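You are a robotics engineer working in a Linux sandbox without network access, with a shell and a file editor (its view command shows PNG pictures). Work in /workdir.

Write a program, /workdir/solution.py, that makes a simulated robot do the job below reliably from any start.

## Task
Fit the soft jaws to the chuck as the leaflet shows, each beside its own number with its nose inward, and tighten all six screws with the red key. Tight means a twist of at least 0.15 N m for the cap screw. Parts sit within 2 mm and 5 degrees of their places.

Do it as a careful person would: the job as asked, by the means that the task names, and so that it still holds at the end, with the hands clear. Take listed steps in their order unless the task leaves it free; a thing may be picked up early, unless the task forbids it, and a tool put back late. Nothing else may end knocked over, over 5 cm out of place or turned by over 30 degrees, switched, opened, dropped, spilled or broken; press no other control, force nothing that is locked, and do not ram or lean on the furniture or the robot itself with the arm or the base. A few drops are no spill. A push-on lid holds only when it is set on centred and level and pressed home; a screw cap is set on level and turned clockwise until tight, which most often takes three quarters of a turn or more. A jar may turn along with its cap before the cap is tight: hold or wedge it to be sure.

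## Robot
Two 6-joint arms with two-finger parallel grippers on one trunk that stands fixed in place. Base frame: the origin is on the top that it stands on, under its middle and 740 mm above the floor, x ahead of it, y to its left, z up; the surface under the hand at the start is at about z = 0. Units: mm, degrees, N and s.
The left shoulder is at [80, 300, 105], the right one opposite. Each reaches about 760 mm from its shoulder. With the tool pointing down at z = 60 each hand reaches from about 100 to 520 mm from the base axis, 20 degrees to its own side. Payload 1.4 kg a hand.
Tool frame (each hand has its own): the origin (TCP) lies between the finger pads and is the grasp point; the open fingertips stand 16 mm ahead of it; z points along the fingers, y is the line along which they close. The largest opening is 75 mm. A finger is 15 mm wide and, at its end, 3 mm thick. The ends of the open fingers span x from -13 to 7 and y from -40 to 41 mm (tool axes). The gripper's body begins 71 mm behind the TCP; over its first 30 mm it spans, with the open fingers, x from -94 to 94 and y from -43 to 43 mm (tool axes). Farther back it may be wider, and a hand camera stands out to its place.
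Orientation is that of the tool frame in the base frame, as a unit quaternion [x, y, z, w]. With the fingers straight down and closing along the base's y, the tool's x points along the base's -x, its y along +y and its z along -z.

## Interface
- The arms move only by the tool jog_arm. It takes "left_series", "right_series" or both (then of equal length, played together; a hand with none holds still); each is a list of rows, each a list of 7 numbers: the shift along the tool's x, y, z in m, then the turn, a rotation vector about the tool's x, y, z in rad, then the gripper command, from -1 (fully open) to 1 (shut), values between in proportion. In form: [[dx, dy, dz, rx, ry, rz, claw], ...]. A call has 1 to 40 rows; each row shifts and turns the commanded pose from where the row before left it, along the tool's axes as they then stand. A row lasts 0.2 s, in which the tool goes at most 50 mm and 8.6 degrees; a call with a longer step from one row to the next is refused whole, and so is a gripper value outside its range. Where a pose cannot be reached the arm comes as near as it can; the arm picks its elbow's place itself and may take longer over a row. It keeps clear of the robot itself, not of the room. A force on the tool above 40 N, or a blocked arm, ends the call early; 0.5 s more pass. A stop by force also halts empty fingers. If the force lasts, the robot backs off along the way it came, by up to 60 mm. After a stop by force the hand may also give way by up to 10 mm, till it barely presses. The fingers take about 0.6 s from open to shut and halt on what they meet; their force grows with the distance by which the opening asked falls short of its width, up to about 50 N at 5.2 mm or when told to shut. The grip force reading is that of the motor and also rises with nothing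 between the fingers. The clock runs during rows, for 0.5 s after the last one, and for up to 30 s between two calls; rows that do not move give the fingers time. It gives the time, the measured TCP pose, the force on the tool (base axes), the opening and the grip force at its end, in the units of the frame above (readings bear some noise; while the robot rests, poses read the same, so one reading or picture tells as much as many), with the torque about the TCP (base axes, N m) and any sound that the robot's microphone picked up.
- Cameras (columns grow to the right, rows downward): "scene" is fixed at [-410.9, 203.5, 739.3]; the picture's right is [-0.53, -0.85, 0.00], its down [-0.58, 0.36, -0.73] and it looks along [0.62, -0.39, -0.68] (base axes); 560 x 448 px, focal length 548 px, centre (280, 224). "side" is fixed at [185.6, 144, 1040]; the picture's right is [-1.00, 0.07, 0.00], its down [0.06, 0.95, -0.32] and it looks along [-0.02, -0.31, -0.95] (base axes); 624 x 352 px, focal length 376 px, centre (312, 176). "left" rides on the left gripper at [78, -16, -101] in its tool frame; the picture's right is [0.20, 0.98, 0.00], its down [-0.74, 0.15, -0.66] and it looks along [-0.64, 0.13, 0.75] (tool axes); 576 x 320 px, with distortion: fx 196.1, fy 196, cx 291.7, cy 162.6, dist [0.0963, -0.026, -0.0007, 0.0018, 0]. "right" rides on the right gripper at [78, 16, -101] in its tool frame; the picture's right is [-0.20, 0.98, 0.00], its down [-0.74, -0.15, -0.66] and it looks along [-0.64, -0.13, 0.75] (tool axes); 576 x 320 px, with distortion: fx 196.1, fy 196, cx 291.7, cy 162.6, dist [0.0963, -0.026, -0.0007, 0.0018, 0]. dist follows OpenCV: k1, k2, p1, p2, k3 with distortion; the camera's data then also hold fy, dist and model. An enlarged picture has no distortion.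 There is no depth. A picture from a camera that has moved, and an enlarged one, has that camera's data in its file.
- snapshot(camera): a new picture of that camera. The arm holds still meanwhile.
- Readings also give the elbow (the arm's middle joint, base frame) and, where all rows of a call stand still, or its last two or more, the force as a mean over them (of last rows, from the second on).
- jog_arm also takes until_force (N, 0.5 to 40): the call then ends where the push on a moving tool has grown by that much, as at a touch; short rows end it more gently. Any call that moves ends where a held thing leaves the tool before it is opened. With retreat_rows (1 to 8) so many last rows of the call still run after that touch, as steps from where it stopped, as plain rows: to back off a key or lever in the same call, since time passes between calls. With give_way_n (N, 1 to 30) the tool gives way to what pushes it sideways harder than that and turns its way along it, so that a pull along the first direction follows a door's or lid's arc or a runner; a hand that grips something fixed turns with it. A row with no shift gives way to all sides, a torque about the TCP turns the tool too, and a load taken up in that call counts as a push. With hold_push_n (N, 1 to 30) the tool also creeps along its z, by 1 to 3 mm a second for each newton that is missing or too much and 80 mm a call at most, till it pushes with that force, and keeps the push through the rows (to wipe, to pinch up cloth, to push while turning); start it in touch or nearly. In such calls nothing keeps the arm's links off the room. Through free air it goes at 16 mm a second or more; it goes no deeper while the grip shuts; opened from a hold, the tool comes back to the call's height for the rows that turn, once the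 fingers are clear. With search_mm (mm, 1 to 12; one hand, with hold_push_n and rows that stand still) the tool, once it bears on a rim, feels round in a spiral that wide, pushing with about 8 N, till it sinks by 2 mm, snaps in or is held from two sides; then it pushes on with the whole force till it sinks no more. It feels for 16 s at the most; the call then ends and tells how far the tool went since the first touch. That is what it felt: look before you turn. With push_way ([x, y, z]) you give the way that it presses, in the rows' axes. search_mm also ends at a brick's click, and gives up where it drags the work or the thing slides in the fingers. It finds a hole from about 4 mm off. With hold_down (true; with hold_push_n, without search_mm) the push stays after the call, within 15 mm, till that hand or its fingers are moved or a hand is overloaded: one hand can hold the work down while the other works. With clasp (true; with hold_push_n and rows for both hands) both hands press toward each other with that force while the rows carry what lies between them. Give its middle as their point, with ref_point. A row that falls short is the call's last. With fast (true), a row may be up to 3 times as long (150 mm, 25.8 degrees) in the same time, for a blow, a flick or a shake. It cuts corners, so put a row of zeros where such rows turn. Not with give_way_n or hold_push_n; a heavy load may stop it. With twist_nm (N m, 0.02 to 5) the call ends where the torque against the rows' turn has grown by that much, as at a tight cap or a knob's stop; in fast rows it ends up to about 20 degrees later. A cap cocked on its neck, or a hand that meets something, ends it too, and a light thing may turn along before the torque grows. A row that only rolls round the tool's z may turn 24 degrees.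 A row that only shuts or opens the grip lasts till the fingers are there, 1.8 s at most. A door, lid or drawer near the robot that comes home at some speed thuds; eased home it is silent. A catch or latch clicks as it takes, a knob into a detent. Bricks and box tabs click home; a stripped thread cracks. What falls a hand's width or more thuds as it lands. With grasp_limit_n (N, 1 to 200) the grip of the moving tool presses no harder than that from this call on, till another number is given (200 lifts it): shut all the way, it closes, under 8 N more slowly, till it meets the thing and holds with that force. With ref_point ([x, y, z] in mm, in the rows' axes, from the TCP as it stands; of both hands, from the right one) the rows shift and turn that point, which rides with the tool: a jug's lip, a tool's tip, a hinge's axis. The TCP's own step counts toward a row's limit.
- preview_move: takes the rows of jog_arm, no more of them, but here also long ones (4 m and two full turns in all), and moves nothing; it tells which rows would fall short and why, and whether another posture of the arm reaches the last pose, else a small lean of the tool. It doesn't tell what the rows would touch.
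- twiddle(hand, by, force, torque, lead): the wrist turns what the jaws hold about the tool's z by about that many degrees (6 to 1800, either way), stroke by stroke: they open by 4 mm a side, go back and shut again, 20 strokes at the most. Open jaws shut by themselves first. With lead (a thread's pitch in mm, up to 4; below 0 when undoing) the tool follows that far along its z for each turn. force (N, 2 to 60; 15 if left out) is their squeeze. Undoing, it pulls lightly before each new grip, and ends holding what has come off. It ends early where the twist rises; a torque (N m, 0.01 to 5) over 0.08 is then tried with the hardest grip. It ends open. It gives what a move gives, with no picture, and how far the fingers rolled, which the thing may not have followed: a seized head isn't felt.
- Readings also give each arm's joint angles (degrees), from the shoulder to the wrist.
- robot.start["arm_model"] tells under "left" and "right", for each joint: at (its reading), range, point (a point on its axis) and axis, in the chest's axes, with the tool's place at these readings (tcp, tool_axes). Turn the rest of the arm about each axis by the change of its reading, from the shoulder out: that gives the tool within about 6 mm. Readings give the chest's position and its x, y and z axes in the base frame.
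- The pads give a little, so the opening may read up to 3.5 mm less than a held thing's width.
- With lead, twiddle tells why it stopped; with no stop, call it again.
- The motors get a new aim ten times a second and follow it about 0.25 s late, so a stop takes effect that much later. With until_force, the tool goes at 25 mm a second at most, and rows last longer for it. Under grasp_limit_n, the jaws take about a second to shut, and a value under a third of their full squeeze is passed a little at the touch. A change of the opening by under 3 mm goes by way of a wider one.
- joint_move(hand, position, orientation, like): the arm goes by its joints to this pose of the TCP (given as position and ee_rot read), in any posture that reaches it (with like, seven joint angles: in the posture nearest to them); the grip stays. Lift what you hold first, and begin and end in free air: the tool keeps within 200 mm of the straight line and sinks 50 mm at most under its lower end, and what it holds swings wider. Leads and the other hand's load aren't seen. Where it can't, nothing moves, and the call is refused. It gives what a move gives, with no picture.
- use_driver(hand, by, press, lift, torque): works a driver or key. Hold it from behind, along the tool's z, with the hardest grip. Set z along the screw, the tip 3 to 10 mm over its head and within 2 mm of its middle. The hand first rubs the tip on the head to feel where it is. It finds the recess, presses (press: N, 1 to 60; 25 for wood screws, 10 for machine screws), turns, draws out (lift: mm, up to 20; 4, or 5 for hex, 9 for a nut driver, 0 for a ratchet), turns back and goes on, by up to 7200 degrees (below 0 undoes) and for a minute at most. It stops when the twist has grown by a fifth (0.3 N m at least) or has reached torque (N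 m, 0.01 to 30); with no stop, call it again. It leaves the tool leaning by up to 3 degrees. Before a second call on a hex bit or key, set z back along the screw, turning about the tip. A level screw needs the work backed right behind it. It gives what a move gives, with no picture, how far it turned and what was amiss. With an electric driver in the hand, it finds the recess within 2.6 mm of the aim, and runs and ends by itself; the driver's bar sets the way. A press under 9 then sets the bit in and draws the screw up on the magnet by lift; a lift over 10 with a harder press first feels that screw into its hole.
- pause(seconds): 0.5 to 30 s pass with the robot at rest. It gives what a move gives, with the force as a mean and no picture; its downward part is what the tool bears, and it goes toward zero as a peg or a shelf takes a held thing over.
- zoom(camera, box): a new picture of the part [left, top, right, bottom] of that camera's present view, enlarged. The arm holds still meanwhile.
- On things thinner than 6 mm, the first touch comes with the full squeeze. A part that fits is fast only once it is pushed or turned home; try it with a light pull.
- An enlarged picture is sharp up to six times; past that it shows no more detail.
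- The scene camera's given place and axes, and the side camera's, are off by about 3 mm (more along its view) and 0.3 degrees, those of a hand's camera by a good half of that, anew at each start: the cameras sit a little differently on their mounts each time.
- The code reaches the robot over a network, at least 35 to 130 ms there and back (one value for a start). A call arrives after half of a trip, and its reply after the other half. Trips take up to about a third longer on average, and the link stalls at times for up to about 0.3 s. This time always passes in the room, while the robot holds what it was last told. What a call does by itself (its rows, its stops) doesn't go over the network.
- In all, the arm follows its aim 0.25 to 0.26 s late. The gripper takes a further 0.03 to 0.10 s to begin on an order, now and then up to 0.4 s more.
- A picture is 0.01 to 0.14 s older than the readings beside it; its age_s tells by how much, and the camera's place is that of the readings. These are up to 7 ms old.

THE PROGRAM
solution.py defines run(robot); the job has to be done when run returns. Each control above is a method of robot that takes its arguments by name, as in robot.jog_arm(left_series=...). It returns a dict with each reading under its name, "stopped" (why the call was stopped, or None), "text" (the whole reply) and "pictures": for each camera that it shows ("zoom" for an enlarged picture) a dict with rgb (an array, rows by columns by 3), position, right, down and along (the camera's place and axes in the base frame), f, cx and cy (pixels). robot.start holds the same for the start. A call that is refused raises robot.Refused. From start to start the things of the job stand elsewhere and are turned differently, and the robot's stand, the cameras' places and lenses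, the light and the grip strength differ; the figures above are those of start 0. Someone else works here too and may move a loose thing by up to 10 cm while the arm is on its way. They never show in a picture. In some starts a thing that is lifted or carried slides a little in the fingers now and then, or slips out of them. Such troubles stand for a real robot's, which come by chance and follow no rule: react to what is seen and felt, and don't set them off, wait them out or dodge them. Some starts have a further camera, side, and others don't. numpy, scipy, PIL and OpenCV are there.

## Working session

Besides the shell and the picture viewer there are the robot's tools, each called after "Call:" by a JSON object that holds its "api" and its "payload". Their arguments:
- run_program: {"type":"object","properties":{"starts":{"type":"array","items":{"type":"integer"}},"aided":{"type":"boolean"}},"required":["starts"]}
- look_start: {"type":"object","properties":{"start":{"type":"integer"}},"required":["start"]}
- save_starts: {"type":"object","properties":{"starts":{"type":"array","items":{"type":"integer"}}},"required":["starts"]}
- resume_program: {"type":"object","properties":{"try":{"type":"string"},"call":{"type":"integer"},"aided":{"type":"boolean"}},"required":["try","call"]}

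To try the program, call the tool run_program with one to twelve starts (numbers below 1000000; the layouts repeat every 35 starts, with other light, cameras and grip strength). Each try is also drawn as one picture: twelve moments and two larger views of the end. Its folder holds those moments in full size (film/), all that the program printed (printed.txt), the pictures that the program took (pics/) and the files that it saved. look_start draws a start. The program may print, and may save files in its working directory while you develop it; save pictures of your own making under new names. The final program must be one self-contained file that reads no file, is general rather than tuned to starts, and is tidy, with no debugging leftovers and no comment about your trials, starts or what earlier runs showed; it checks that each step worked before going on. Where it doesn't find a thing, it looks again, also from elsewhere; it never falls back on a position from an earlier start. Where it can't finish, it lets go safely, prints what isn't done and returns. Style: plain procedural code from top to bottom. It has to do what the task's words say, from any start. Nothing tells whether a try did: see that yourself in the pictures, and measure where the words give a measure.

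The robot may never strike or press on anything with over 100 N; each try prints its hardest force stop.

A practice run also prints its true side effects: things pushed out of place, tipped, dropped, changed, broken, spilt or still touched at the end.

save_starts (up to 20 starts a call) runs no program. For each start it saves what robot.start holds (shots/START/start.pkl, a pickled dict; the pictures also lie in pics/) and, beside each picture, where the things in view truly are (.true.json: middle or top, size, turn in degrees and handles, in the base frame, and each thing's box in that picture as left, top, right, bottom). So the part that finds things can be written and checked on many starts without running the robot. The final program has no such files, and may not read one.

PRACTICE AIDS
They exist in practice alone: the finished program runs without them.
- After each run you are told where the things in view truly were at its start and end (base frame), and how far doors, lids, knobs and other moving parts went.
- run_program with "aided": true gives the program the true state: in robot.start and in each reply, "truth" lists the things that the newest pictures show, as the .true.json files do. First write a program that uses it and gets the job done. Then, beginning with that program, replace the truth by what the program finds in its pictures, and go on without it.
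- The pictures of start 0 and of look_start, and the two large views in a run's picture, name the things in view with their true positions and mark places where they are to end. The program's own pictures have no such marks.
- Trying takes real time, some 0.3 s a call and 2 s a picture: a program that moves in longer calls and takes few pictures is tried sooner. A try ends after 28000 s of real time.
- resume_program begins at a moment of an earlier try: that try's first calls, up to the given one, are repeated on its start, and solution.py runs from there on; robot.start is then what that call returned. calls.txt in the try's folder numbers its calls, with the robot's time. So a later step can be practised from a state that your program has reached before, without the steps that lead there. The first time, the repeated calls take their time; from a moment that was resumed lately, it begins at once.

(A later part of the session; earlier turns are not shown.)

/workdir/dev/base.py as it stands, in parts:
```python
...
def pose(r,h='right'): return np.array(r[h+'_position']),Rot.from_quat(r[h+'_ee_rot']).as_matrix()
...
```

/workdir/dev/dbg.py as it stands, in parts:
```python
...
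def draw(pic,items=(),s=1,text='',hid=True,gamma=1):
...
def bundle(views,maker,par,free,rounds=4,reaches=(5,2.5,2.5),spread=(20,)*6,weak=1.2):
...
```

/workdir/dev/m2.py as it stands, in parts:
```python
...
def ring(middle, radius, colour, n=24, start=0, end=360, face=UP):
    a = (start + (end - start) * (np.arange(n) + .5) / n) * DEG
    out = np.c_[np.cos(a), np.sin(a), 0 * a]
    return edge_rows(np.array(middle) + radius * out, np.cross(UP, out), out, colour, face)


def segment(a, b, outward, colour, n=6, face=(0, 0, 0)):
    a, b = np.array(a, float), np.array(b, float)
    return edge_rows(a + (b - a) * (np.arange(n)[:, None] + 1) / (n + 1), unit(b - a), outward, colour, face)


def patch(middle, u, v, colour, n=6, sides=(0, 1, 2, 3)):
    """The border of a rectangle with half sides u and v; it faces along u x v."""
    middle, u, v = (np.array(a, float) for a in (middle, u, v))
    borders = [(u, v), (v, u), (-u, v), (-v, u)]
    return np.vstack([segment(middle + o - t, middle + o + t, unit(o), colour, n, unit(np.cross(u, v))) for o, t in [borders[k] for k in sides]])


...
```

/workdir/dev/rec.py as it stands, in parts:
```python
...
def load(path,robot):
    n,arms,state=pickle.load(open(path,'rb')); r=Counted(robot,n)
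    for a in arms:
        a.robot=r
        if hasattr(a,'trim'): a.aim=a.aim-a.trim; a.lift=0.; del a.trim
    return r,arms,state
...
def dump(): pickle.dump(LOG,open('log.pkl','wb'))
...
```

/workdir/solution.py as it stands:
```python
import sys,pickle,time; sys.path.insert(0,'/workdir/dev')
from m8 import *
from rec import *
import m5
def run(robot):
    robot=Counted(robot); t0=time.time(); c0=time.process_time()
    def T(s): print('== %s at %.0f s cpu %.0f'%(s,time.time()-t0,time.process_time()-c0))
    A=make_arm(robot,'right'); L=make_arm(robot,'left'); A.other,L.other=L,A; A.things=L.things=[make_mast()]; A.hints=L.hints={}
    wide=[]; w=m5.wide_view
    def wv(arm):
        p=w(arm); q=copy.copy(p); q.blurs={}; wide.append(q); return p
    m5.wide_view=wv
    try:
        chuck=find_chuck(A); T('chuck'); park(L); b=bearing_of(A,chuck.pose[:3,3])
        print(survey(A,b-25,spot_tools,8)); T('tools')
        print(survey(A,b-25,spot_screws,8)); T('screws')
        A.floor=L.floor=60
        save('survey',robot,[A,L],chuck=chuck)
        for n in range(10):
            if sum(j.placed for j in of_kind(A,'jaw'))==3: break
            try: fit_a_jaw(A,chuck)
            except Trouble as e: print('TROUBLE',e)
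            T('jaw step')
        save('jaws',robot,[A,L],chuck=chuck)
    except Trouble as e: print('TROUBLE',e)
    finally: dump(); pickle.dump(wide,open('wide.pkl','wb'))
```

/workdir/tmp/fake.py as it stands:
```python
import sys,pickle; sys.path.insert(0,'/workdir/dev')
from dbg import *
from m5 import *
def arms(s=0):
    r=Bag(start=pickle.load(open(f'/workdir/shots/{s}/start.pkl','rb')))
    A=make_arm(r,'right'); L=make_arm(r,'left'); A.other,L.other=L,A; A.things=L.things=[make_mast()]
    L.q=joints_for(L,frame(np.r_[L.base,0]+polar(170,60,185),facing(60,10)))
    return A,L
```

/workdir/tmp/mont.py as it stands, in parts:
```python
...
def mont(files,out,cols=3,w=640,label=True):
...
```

View /workdir/tmp/a.jpg

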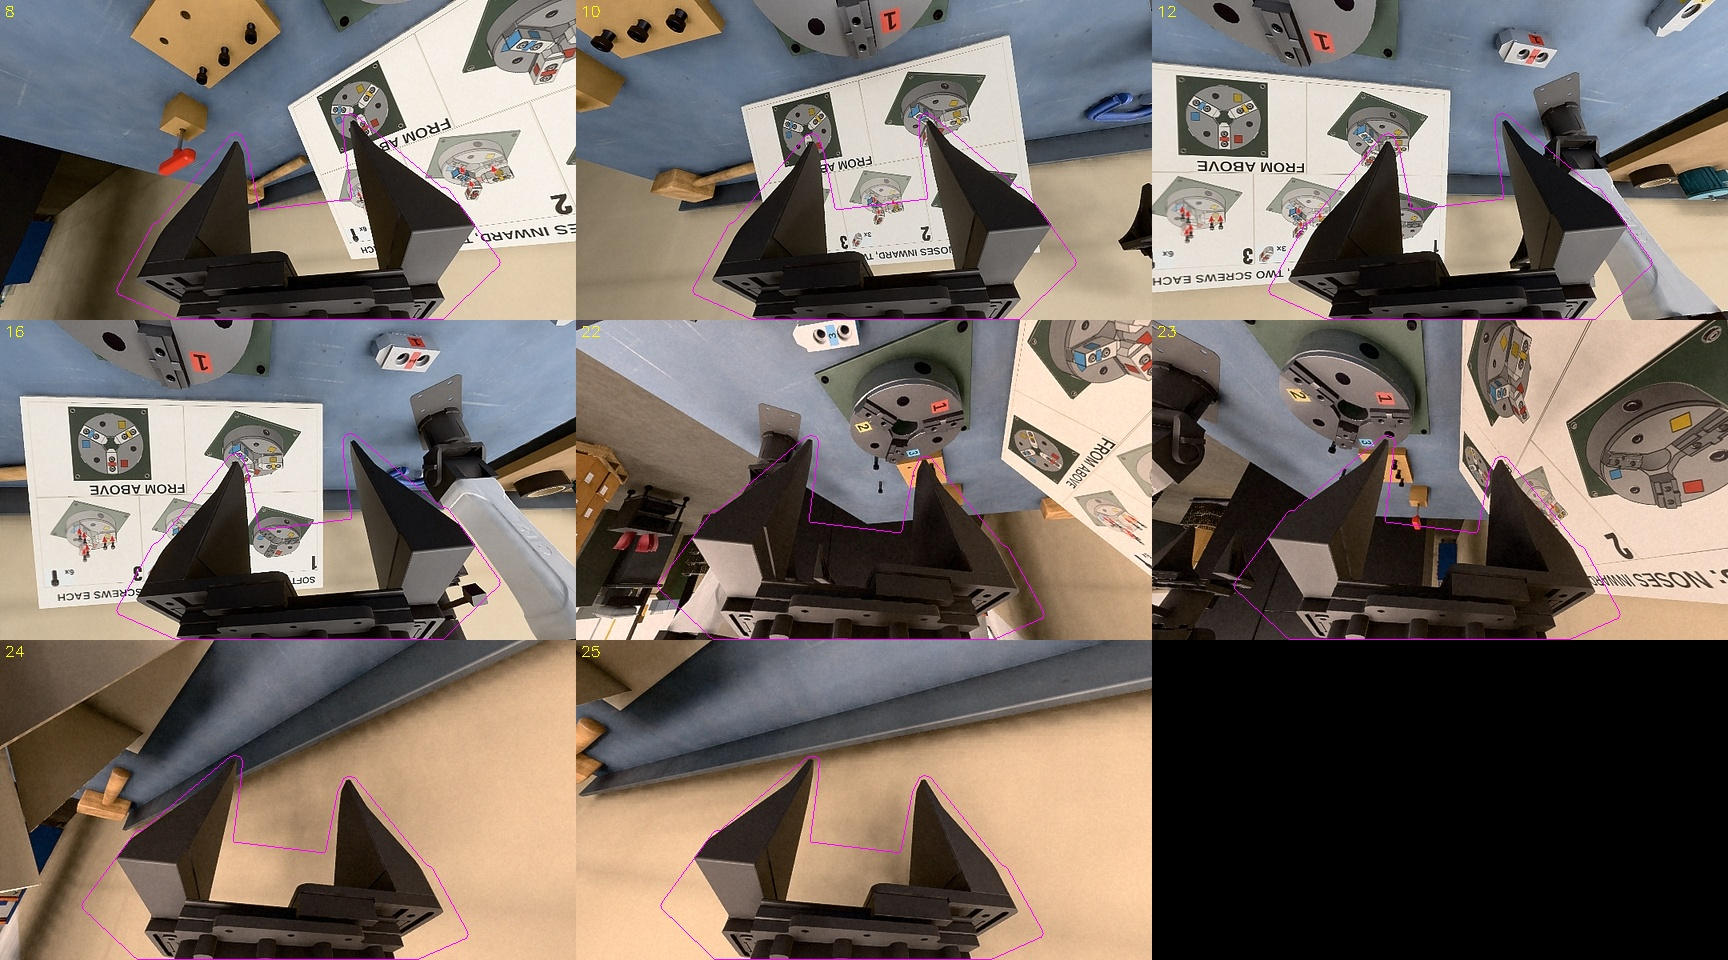

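```bash
cd /workdir; cat > tmp/t1.py <<'E'
from fake import *
L=[]
for r in ('029_start36','029_start46'):
    LOG=pickle.load(open('runs/%s/log.pkl'%r,'rb'))
    L+=[e for e in LOG if e['tag']=='block' and e['share']>.5]+[e for e in LOG if e['tag']=='screw' and e['share']>.7]
    del LOG
pickle.dump(L,open('tmp/sb.pkl','wb'))
mont([draw(e['pic'],[(e['pose'],e['outline'])],text='%s %.2f'%(e['tag'],e['share']),gamma=.8) for e in L],'tmp/a.jpg',3,576)
E
python tmp/t1.py
```

```text
(no output)
```

View /workdir/tmp/a.jpg

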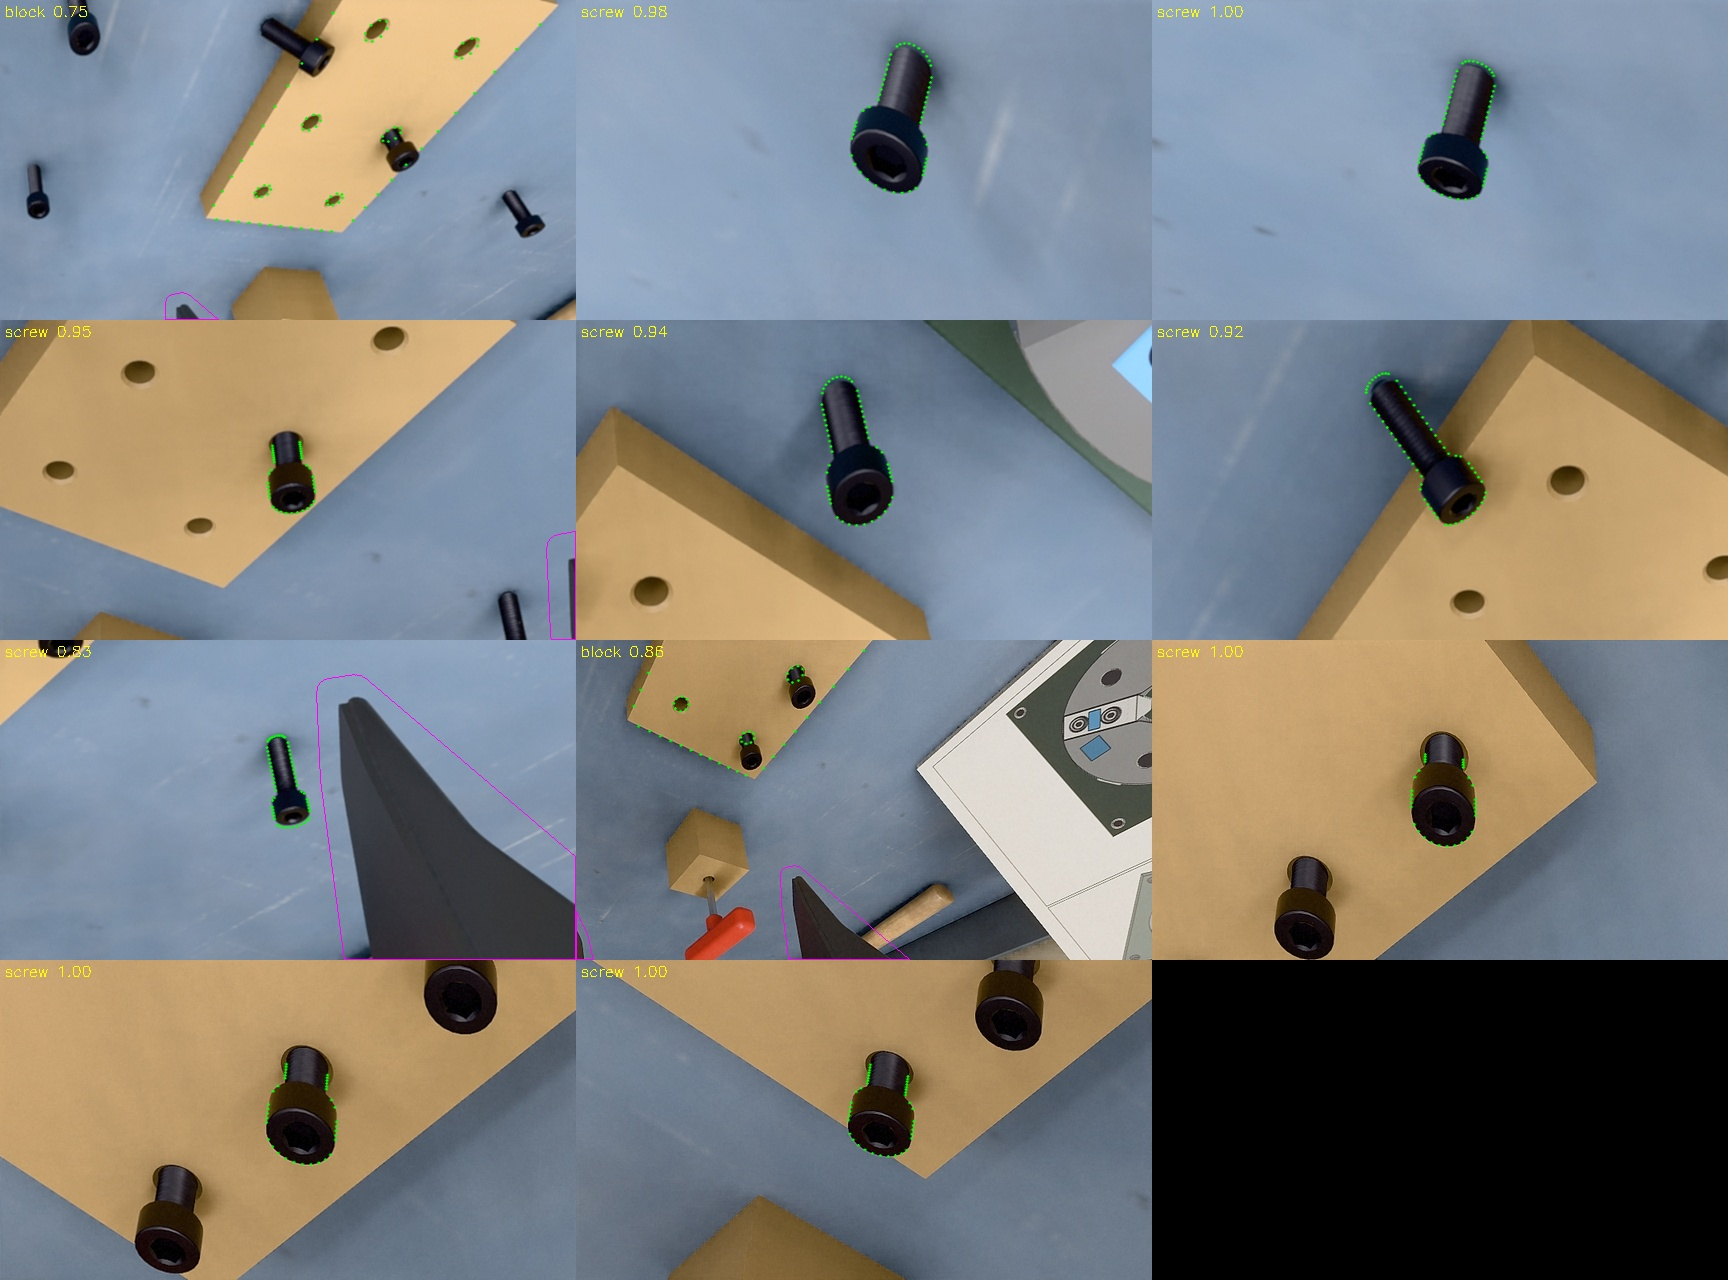

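```bash
cd /workdir; cat > tmp/t2.py <<'E'
from fake import *
L=pickle.load(open('tmp/sb.pkl','rb'))
def mk(a=70,b=50,hx=45,hy=25,r=4.5,h=20):
    rows=[patch((0,0,20),(a,0,0),(0,b,0),ANY,12)]+[ring((x,y,20),r,DARK,8) for x in (-hx,0,hx) for y in (-hy,hy)]
    for s in (-1,1):
        rows+=[segment((-a,s*b,20-h),(a,s*b,20-h),-UP,ANY,8,(0,s,0)),segment((s*a,-b,20-h),(s*a,b,20-h),-UP,ANY,8,(s,0,0))]
    return np.vstack(rows)
V=[[[e['pic']],e['pose'].copy()] for e in L if e['tag']=='block']
p=bundle(V,mk,dict(a=70,b=50,hx=45,hy=25,r=4.5,h=20),['a','b','r','h'],reaches=(6,3,2.5))
for v in V: print(v[1][:3,3],v[1][:3,2])
S=[[[e['pic']],e['pose'].copy()] for e in L if e['tag']=='screw']
for v in S:
    e=[e for e in L if e['pic'] is v[0][0]][0]
    f=fit(v[0],v[1],e['outline'],(20,20,20,3,3,1)); print(v[1][:3,3],f.pose[:3,3],f.share)
E
python tmp/t2.py; python - <<'E'
import json,glob
for f in glob.glob('/workdir/shots/1/pics/*side.true.json')+glob.glob('/workdir/shots/1/pics/*scene.true.json'):
    d=json.load(open(f)); print(d.keys()); print([ (t['name'],t['centre']) for t in d['things']])
E
```

```text
share [0.9  0.86] {'a': 68.52, 'b': 49.67, 'r': 4.13, 'h': 19.63}
sd [0.31 0.25 0.08 0.49]
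[ 506.81 -305.5    -3.87] [ 0. -0.  1.]
[ 398.91 -264.07   -3.66] [ 0.01 -0.01  1.  ]
[ 376.47 -395.68   -1.31] [ 377.03 -396.26   -2.58] 0.9814814814814815
[ 439.54 -459.72   -1.33] [ 440.95 -461.18   -3.44] 1.0
[ 524.13 -285.05    4.9 ] [ 530.81 -285.29   -0.42] 0.975
[ 431.89 -241.49   -1.73] [ 433.46 -241.19   -4.17] 0.9444444444444444
[ 437.92 -328.93    0.37] [ 443.28 -329.89   -5.61] 0.9333333333333333
[ 648.74 -211.94   -0.16] [ 663.   -209.7    -9.55] 1.0
[ 384.68 -213.07    4.98] [ 385.75 -213.15    2.7 ] 1.0
[ 416.71 -244.02    4.79] [ 417.76 -244.24    3.16] 1.0
[ 448.74 -274.98    4.71] [ 450.2  -275.45    3.1 ] 1.0
dict_keys(['time_s', 'things'])
[('soft jaw', [199.0, -69.0, 15.0]), ('soft jaw', [184.0, 120.0, 15.0]), ('soft jaw', [295.0, 20.0, 15.0]), ('cap screw', [439.0, -322.0, 16.0]), ('cap screw', [370.0, -396.0, 18.0]), ('cap screw', [433.0, -461.0, 18.0]), ('cap screw', [426.0, -242.0, 18.0]), ('cap screw', [520.0, -286.0, 24.0]), ('cap screw', [646.0, -213.0, 18.0]), ('chuck leaflet', [512.0, 200.0, 133.0]), ('t-handle hex key', [651.0, -368.0, 65.0]), ('g clamp', [233.0, 488.0, 13.0])]
dict_keys(['time_s', 'things'])
[('soft jaw', [199.0, -69.0, 15.0]), ('soft jaw', [184.0, 120.0, 15.0]), ('soft jaw', [295.0, 20.0, 15.0]), ('cap screw', [439.0, -322.0, 16.0]), ('cap screw', [370.0, -396.0, 18.0]), ('cap screw', [433.0, -461.0, 18.0]), ('cap screw', [426.0, -242.0, 18.0]), ('cap screw', [520.0, -286.0, 24.0]), ('cap screw', [646.0, -213.0, 18.0]), ('chuck leaflet', [512.0, 200.0, 133.0]), ('t-handle hex key', [651.0, -368.0, 65.0]), ('g clamp', [233.0, 488.0, 13.0])]
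```

```bash
cd /workdir; cat runs/015_start5/solution.py | cut -c1-260; grep -v "^cal\|^leaf" runs/015_start5/printed.txt | cut -c1-200 | head -70
```

```text
import sys,pickle,time; sys.path.insert(0,'/workdir/dev')
from m6 import *
from rec import *
D6=np.array([1,1,1,DEG,DEG,DEG])
def rel(A,T): return between(T,held_pose(A))/D6
def run(robot):
    robot,(A,L),S=load('/workdir/runs/013_start5/jaws.pkl',robot); chuck=S['chuck']; jaws=S['jaws']; A.things=L.things=[t for t in A.things if t is not jaws[1]]
    del jaws[1]
    for k in jaws: jaws[k].pose=seat_of(chuck,k)
    W=chuck.pose@inverse(flat(385.5,-251,55.5,45))
    screws=[make_screw(W@frame((*t['centre'][:2],t['foot_top_z'][0])),14 if t['foot_top_z'][0]>3 else 0) for t in S['truth'] if t['name']=='cap screw']
    key=make_key(W@flat(686,-474,10,-45),36)
    A.things+=screws+[key,Bag(kind='block',pose=W@flat(553,-392,0,-45),solids=[solid((0,0,10),(70,50,10))]),Bag(kind='holder',pose=W@flat(686,-474,0,-45),solids=[solid((0,0,22),(22,22,23))])]
    for sc,(k,x) in zip([screws[0],screws[2],screws[4],screws[3]],[(0,13),(0,-13),(2,13),(2,-13)]):
        jaw=jaws[k]
        P,yaw,tilt=head_holds(A,sc.pose,range(-90,91,10),(0,10,20,30,40))
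        m=merit(*rate_stack(A,P,(0,45),30,[sc]))-abs(tilt-20)/100-abs(wrap(yaw-bearing_of(A,sc.pose[:3,3])))/400
        i=np.argmax(m); print('pick',m[i],yaw[i],tilt[i]); g=inverse(P[i])@upright(sc.pose); set_gap(A,30)
        travel(A,shifted(P[i],40*UP))
        p,f=sight(A,sc,10); f=fit([p],frame(f.pose[:3,3]*[1,1,0]+sc.pose[2,3]*UP),sc.outline,(10,10,2,1,1,1),start=f.pose,reaches=(3,2.5)); print('hover',f.share,between(sc.pose,f.pose)/D6,f.doubt); sc.pose=frame(f.pose[:3,3])
        T=sc.pose@inverse(g); glide(A,shifted(T,14*UP)); print(settle(A,shifted(T,14*UP),(0,0,11),1.)); glide(A,T,3); print('at grasp',between(T,true_pose(A)),A.reading['right_ft_force'])
        set_gap(A,0); print(A.reading['right_grip_force'],A.gap); A.held,A.grip=sc,inverse(true_pose(A))@sc.pose; A.grip[1,3]=0
        glide(A,shifted(T,50*UP)); sc.outline=make_screw(T).outline; check_grip(A,4,(1.5,1.5,1,3,3,1)); print('grip',between(g,A.grip)/D6)
        hole=jaw.pose@frame((x,0,30))
        yaws=np.arange(-120,121,10)+bearing_of(A,hole[:3,3])
        def tool(hole,yaws): return frame(hole[:3,3],spin(2,yaws*DEG)@spin(2,-yaw[i]*DEG))@inverse(A.grip)
        P=tool(hole,yaws); m=merit(*rate_stack(A,P,(20,-20),24,[sc,jaw]))-abs(wrap(yaws-bearing_of(A,hole[:3,3])))/400; j=np.argmax(m); print('put',m[j],yaws[j])
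        travel(A,shifted(P[j],20*UP)); check_grip(A,3,(1,1,.7,2,2,1)); sc.pose=held_pose(A)
        p,f=sight(A,jaw,4,[sc]+[s for s in screws if s.pose[2,3]>50]); print('jaw',f.share,f.count,between(jaw.pose,f.pose)/D6,f.doubt)
        hole=frame(apply(f.pose,(x,0,30))); T=tool(hole,yaws[j]); H=T@A.grip
        def r(): return held_pose(A)[:3,3]-hole[:3,3]
        glide(A,shifted(T,3*UP)); settle(A,shifted(T,3*UP),A.grip[:3,3]); print('settled',r())
        for z in (-4,-8,-11,-14,-17,-20):
            glide(A,shifted(T,z*UP),2); print(z,r(),A.reading['right_ft_force'])
        view(A,hole[:3,3]+np.c_[tuple(grid((-15,15),(-15,15),(0,15)))])
        if r()[2]>-15:
            for rad in (1.5,3):
                follow(A,joints_for(A,np.array([shifted(T,polar(rad,a,-16)) for a in range(0,361,45)]+[shifted(T,-20*UP)]))); print('wiggle',r(),A.reading['right_ft_force'])
        set_gap(A,24); A.held=None; glide(A,shifted(T,10*UP))
        sc.pose=shifted(hole,-27*UP); sc.outline=make_screw(T,26).outline
        p,f=sight(A,sc,6); print('dropped',f.share,f.pose[:3,3]-hole[:3,3])
    save('screws',robot,[A,L],chuck=chuck,truth=S['truth'],jaws=jaws,screws=screws,key=key)
pick 1.7589682147235226 -57.26557756739387 10.0
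hover 0.25 [ 7.84  3.77  0.08  0.38 -0.81 -0.17] [0.46 0.88 1.74 0.8  0.39 1.  ]
[0.68 0.27 1.63]
at grasp [-0.09  0.17 -1.99  0.   -0.   -0.  ] [0.6, 0.5, -0.2]
60.4 10.4
in hand 0.89 31 [-2.87 -3.07 -0.08 -2.9   5.95  0.  ] [0.24 0.42 0.68 0.83 0.54 1.  ] gap 10.4
grip [-3.38 -2.28 -3.29 -2.6   6.27  0.01]
put 2.0 13.711000295440815
in hand 0.86 30 [ 0.31 -0.37 -0.72  0.55  0.29  0.  ] [0.22 0.38 0.57 1.62 0.96 1.  ] gap 10.4
jaw 0.9541284403669725 104 [-0.43 -1.76  0.55 -0.51 -0.73 -0.19] [0.3  0.12 0.31 0.22 0.31 0.15]
settled [0.04 0.54 4.05]
-4 [-0.07  0.73 -2.2 ] [2.6, -0.1, 1.6]
-8 [-0.    0.93 -6.88] [0.8, 0.7, -0.2]
-11 [ 0.88  0.3  -8.15] [1.2, 0.2, 1.3]
-14 [  0.59   0.27 -12.32] [1.4, -0.6, -0.5]
-17 [  0.58   0.46 -15.52] [-0.3, -0.5, -0.4]
-20 [  0.57   0.46 -18.82] [1.2, 0.4, 0.6]
dropped 0.5 [ -3.18  -2.92 -26.27]
pick 2.0 -29.33804908983131 20.0
hover 0.9464285714285714 [ 1.55 -1.94 -1.94 -0.98 -0.03 -0.17] [0.35 0.27 0.59 0.3  0.36 1.  ]
[-0.13  0.09  1.33]
at grasp [-0.57 -0.01 -1.82  0.   -0.   -0.  ] [0.2, 0.6, 0.0]
59.7 11.5
in hand 0.91 32 [ 1.08 -0.43  0.32 -0.61 -3.64 -0.  ] [0.38 0.32 0.58 0.6  0.69 1.  ] gap 11.5
grip [ 1.78 -0.82 -1.13 -0.61 -3.48  0.05]
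put 2.0 15.766137139753106
in hand 0.89 31 [ 0.34 -0.24 -0.36  0.09  0.09 -0.  ] [0.31 0.26 0.47 0.52 0.58 1.  ] gap 11.5
jaw 0.9591836734693877 94 [-0.61 -1.51  0.45 -0.39 -0.64 -0.84] [0.24 0.13 0.26 0.25 0.38 0.2 ]
settled [-0.14  0.16  2.34]
-4 [-1.14  0.05 -3.87] [0.4, 1.3, 0.6]
-8 [-0.06  0.07 -7.69] [1.0, -0.9, 0.6]
-11 [-0.67  0.36 -9.  ] [0.0, -0.8, 3.2]
-14 [-0.44  0.03 -9.14] [1.5, 0.0, 3.8]
-17 [-0.65  0.62 -9.15] [2.2, 0.3, 3.3]
-20 [-0.28  0.18 -9.48] [0.8, -0.3, 6.4]
wiggle [-0.11  0.98 -9.4 ] [-0.2, 0.2, 4.7]
wiggle [ 0.2   1.05 -9.45] [0.4, 0.5, 4.4]
dropped 0.3333333333333333 [ -7.3   -1.98 -20.86]
pick 2.0 -10.022889599463594 20.0
hover 0.9736842105263158 [ 2.16 -1.13 -3.28 -0.43  0.12 -0.17] [0.74 0.27 0.62 0.41 0.92 1.  ]
[-0.75 -0.44  0.93]
at grasp [ 0.43 -1.08  0.01  0.    0.    0.  ] [2.2, -0.4, -0.2]
59.4 12.1
in hand 0.88 30 [ 2.11  0.08  0.74  0.81 -3.46 -0.  ] [0.48 0.18 0.59 0.46 0.85 1.  ] gap 12.1
grip [ 2.22  0.06  0.82  0.92 -3.39  0.12]
put 2.0 2.45822908928282
in hand 0.88 30 [ 0.11 -0.09 -0.1  -0.02 -0.   -0.  ] [0.39 0.15 0.47 0.41 0.71 1.  ] gap 12.1
jaw 0.9516129032258065 118 [ 1.22  0.29 -0.24  0.13 -0.74  1.04] [0.17 0.15 0.21 0.21 0.28 0.21]
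settled [-0.15  0.63  3.05]
-4 [ 0.14  0.44 -2.65] [0.2, -0.2, -0.2]
-8 [ 0.04  0.25 -6.25] [-0.4, 0.8, -1.1]
-11 [ 0.44 -0.24 -8.95] [1.7, -0.1, 1.6]
-14 [ 0.56  1.22 -9.  ] [1.8, -0.8, 3.6]
-17 [ 0.45 -0.12 -9.41] [-0.1, -0.2, 4.2]
-20 [ 0.6  -0.2  -9.55] [0.0, 0.8, 6.2]
wiggle [ 1.58  1.44 -9.63] [-0.1, 0.6, 7.5]
wiggle [  2.48   0.64 -19.65] [1.1, -0.2, 0.5]
dropped 0.5 [ -1.    -0.24 -28.1 ]
pick 1.380247374019289 -43.93552647626328 10.0
hover 0.8846153846153846 [ 0.71 -2.71 -3.22 -1.76 -0.65 -0.17] [0.26 0.34 0.79 0.33 0.29 1.  ]
[ 0.07 -0.64  0.18]
at grasp [ 0.76 -0.16  1.09  0.   -0.   -0.  ] [-3.8, -0.5, -0.3]
60.3 11.5
in hand 1.0 32 [ 1.16  1.13  0.03  1.73 -4.21 -0.  ] [0.24 0.38 0.66 0.64 0.36 1.  ] gap 11.5
grip [ 1.03  1.25  1.52  1.77 -4.3   0.12]
put 1.3776610090662342 98.10546265916457
in hand 0.77 24 [-0.16  0.27  0.32  1.84  0.9   0.  ] [0.22 0.37 0.58 0.73 0.4  1.  ] gap 11.5
jaw 0.9772727272727273 86 [ 0.17  0.01  0.83  0.14 -0.12  0.27] [0.28 0.13 0.53 0.27 0.24 0.17]
settled [-0.75 -0.22  2.82]
-4 [ 0.67  0.1  -2.13] [0.4, -0.2, 0.5]
```

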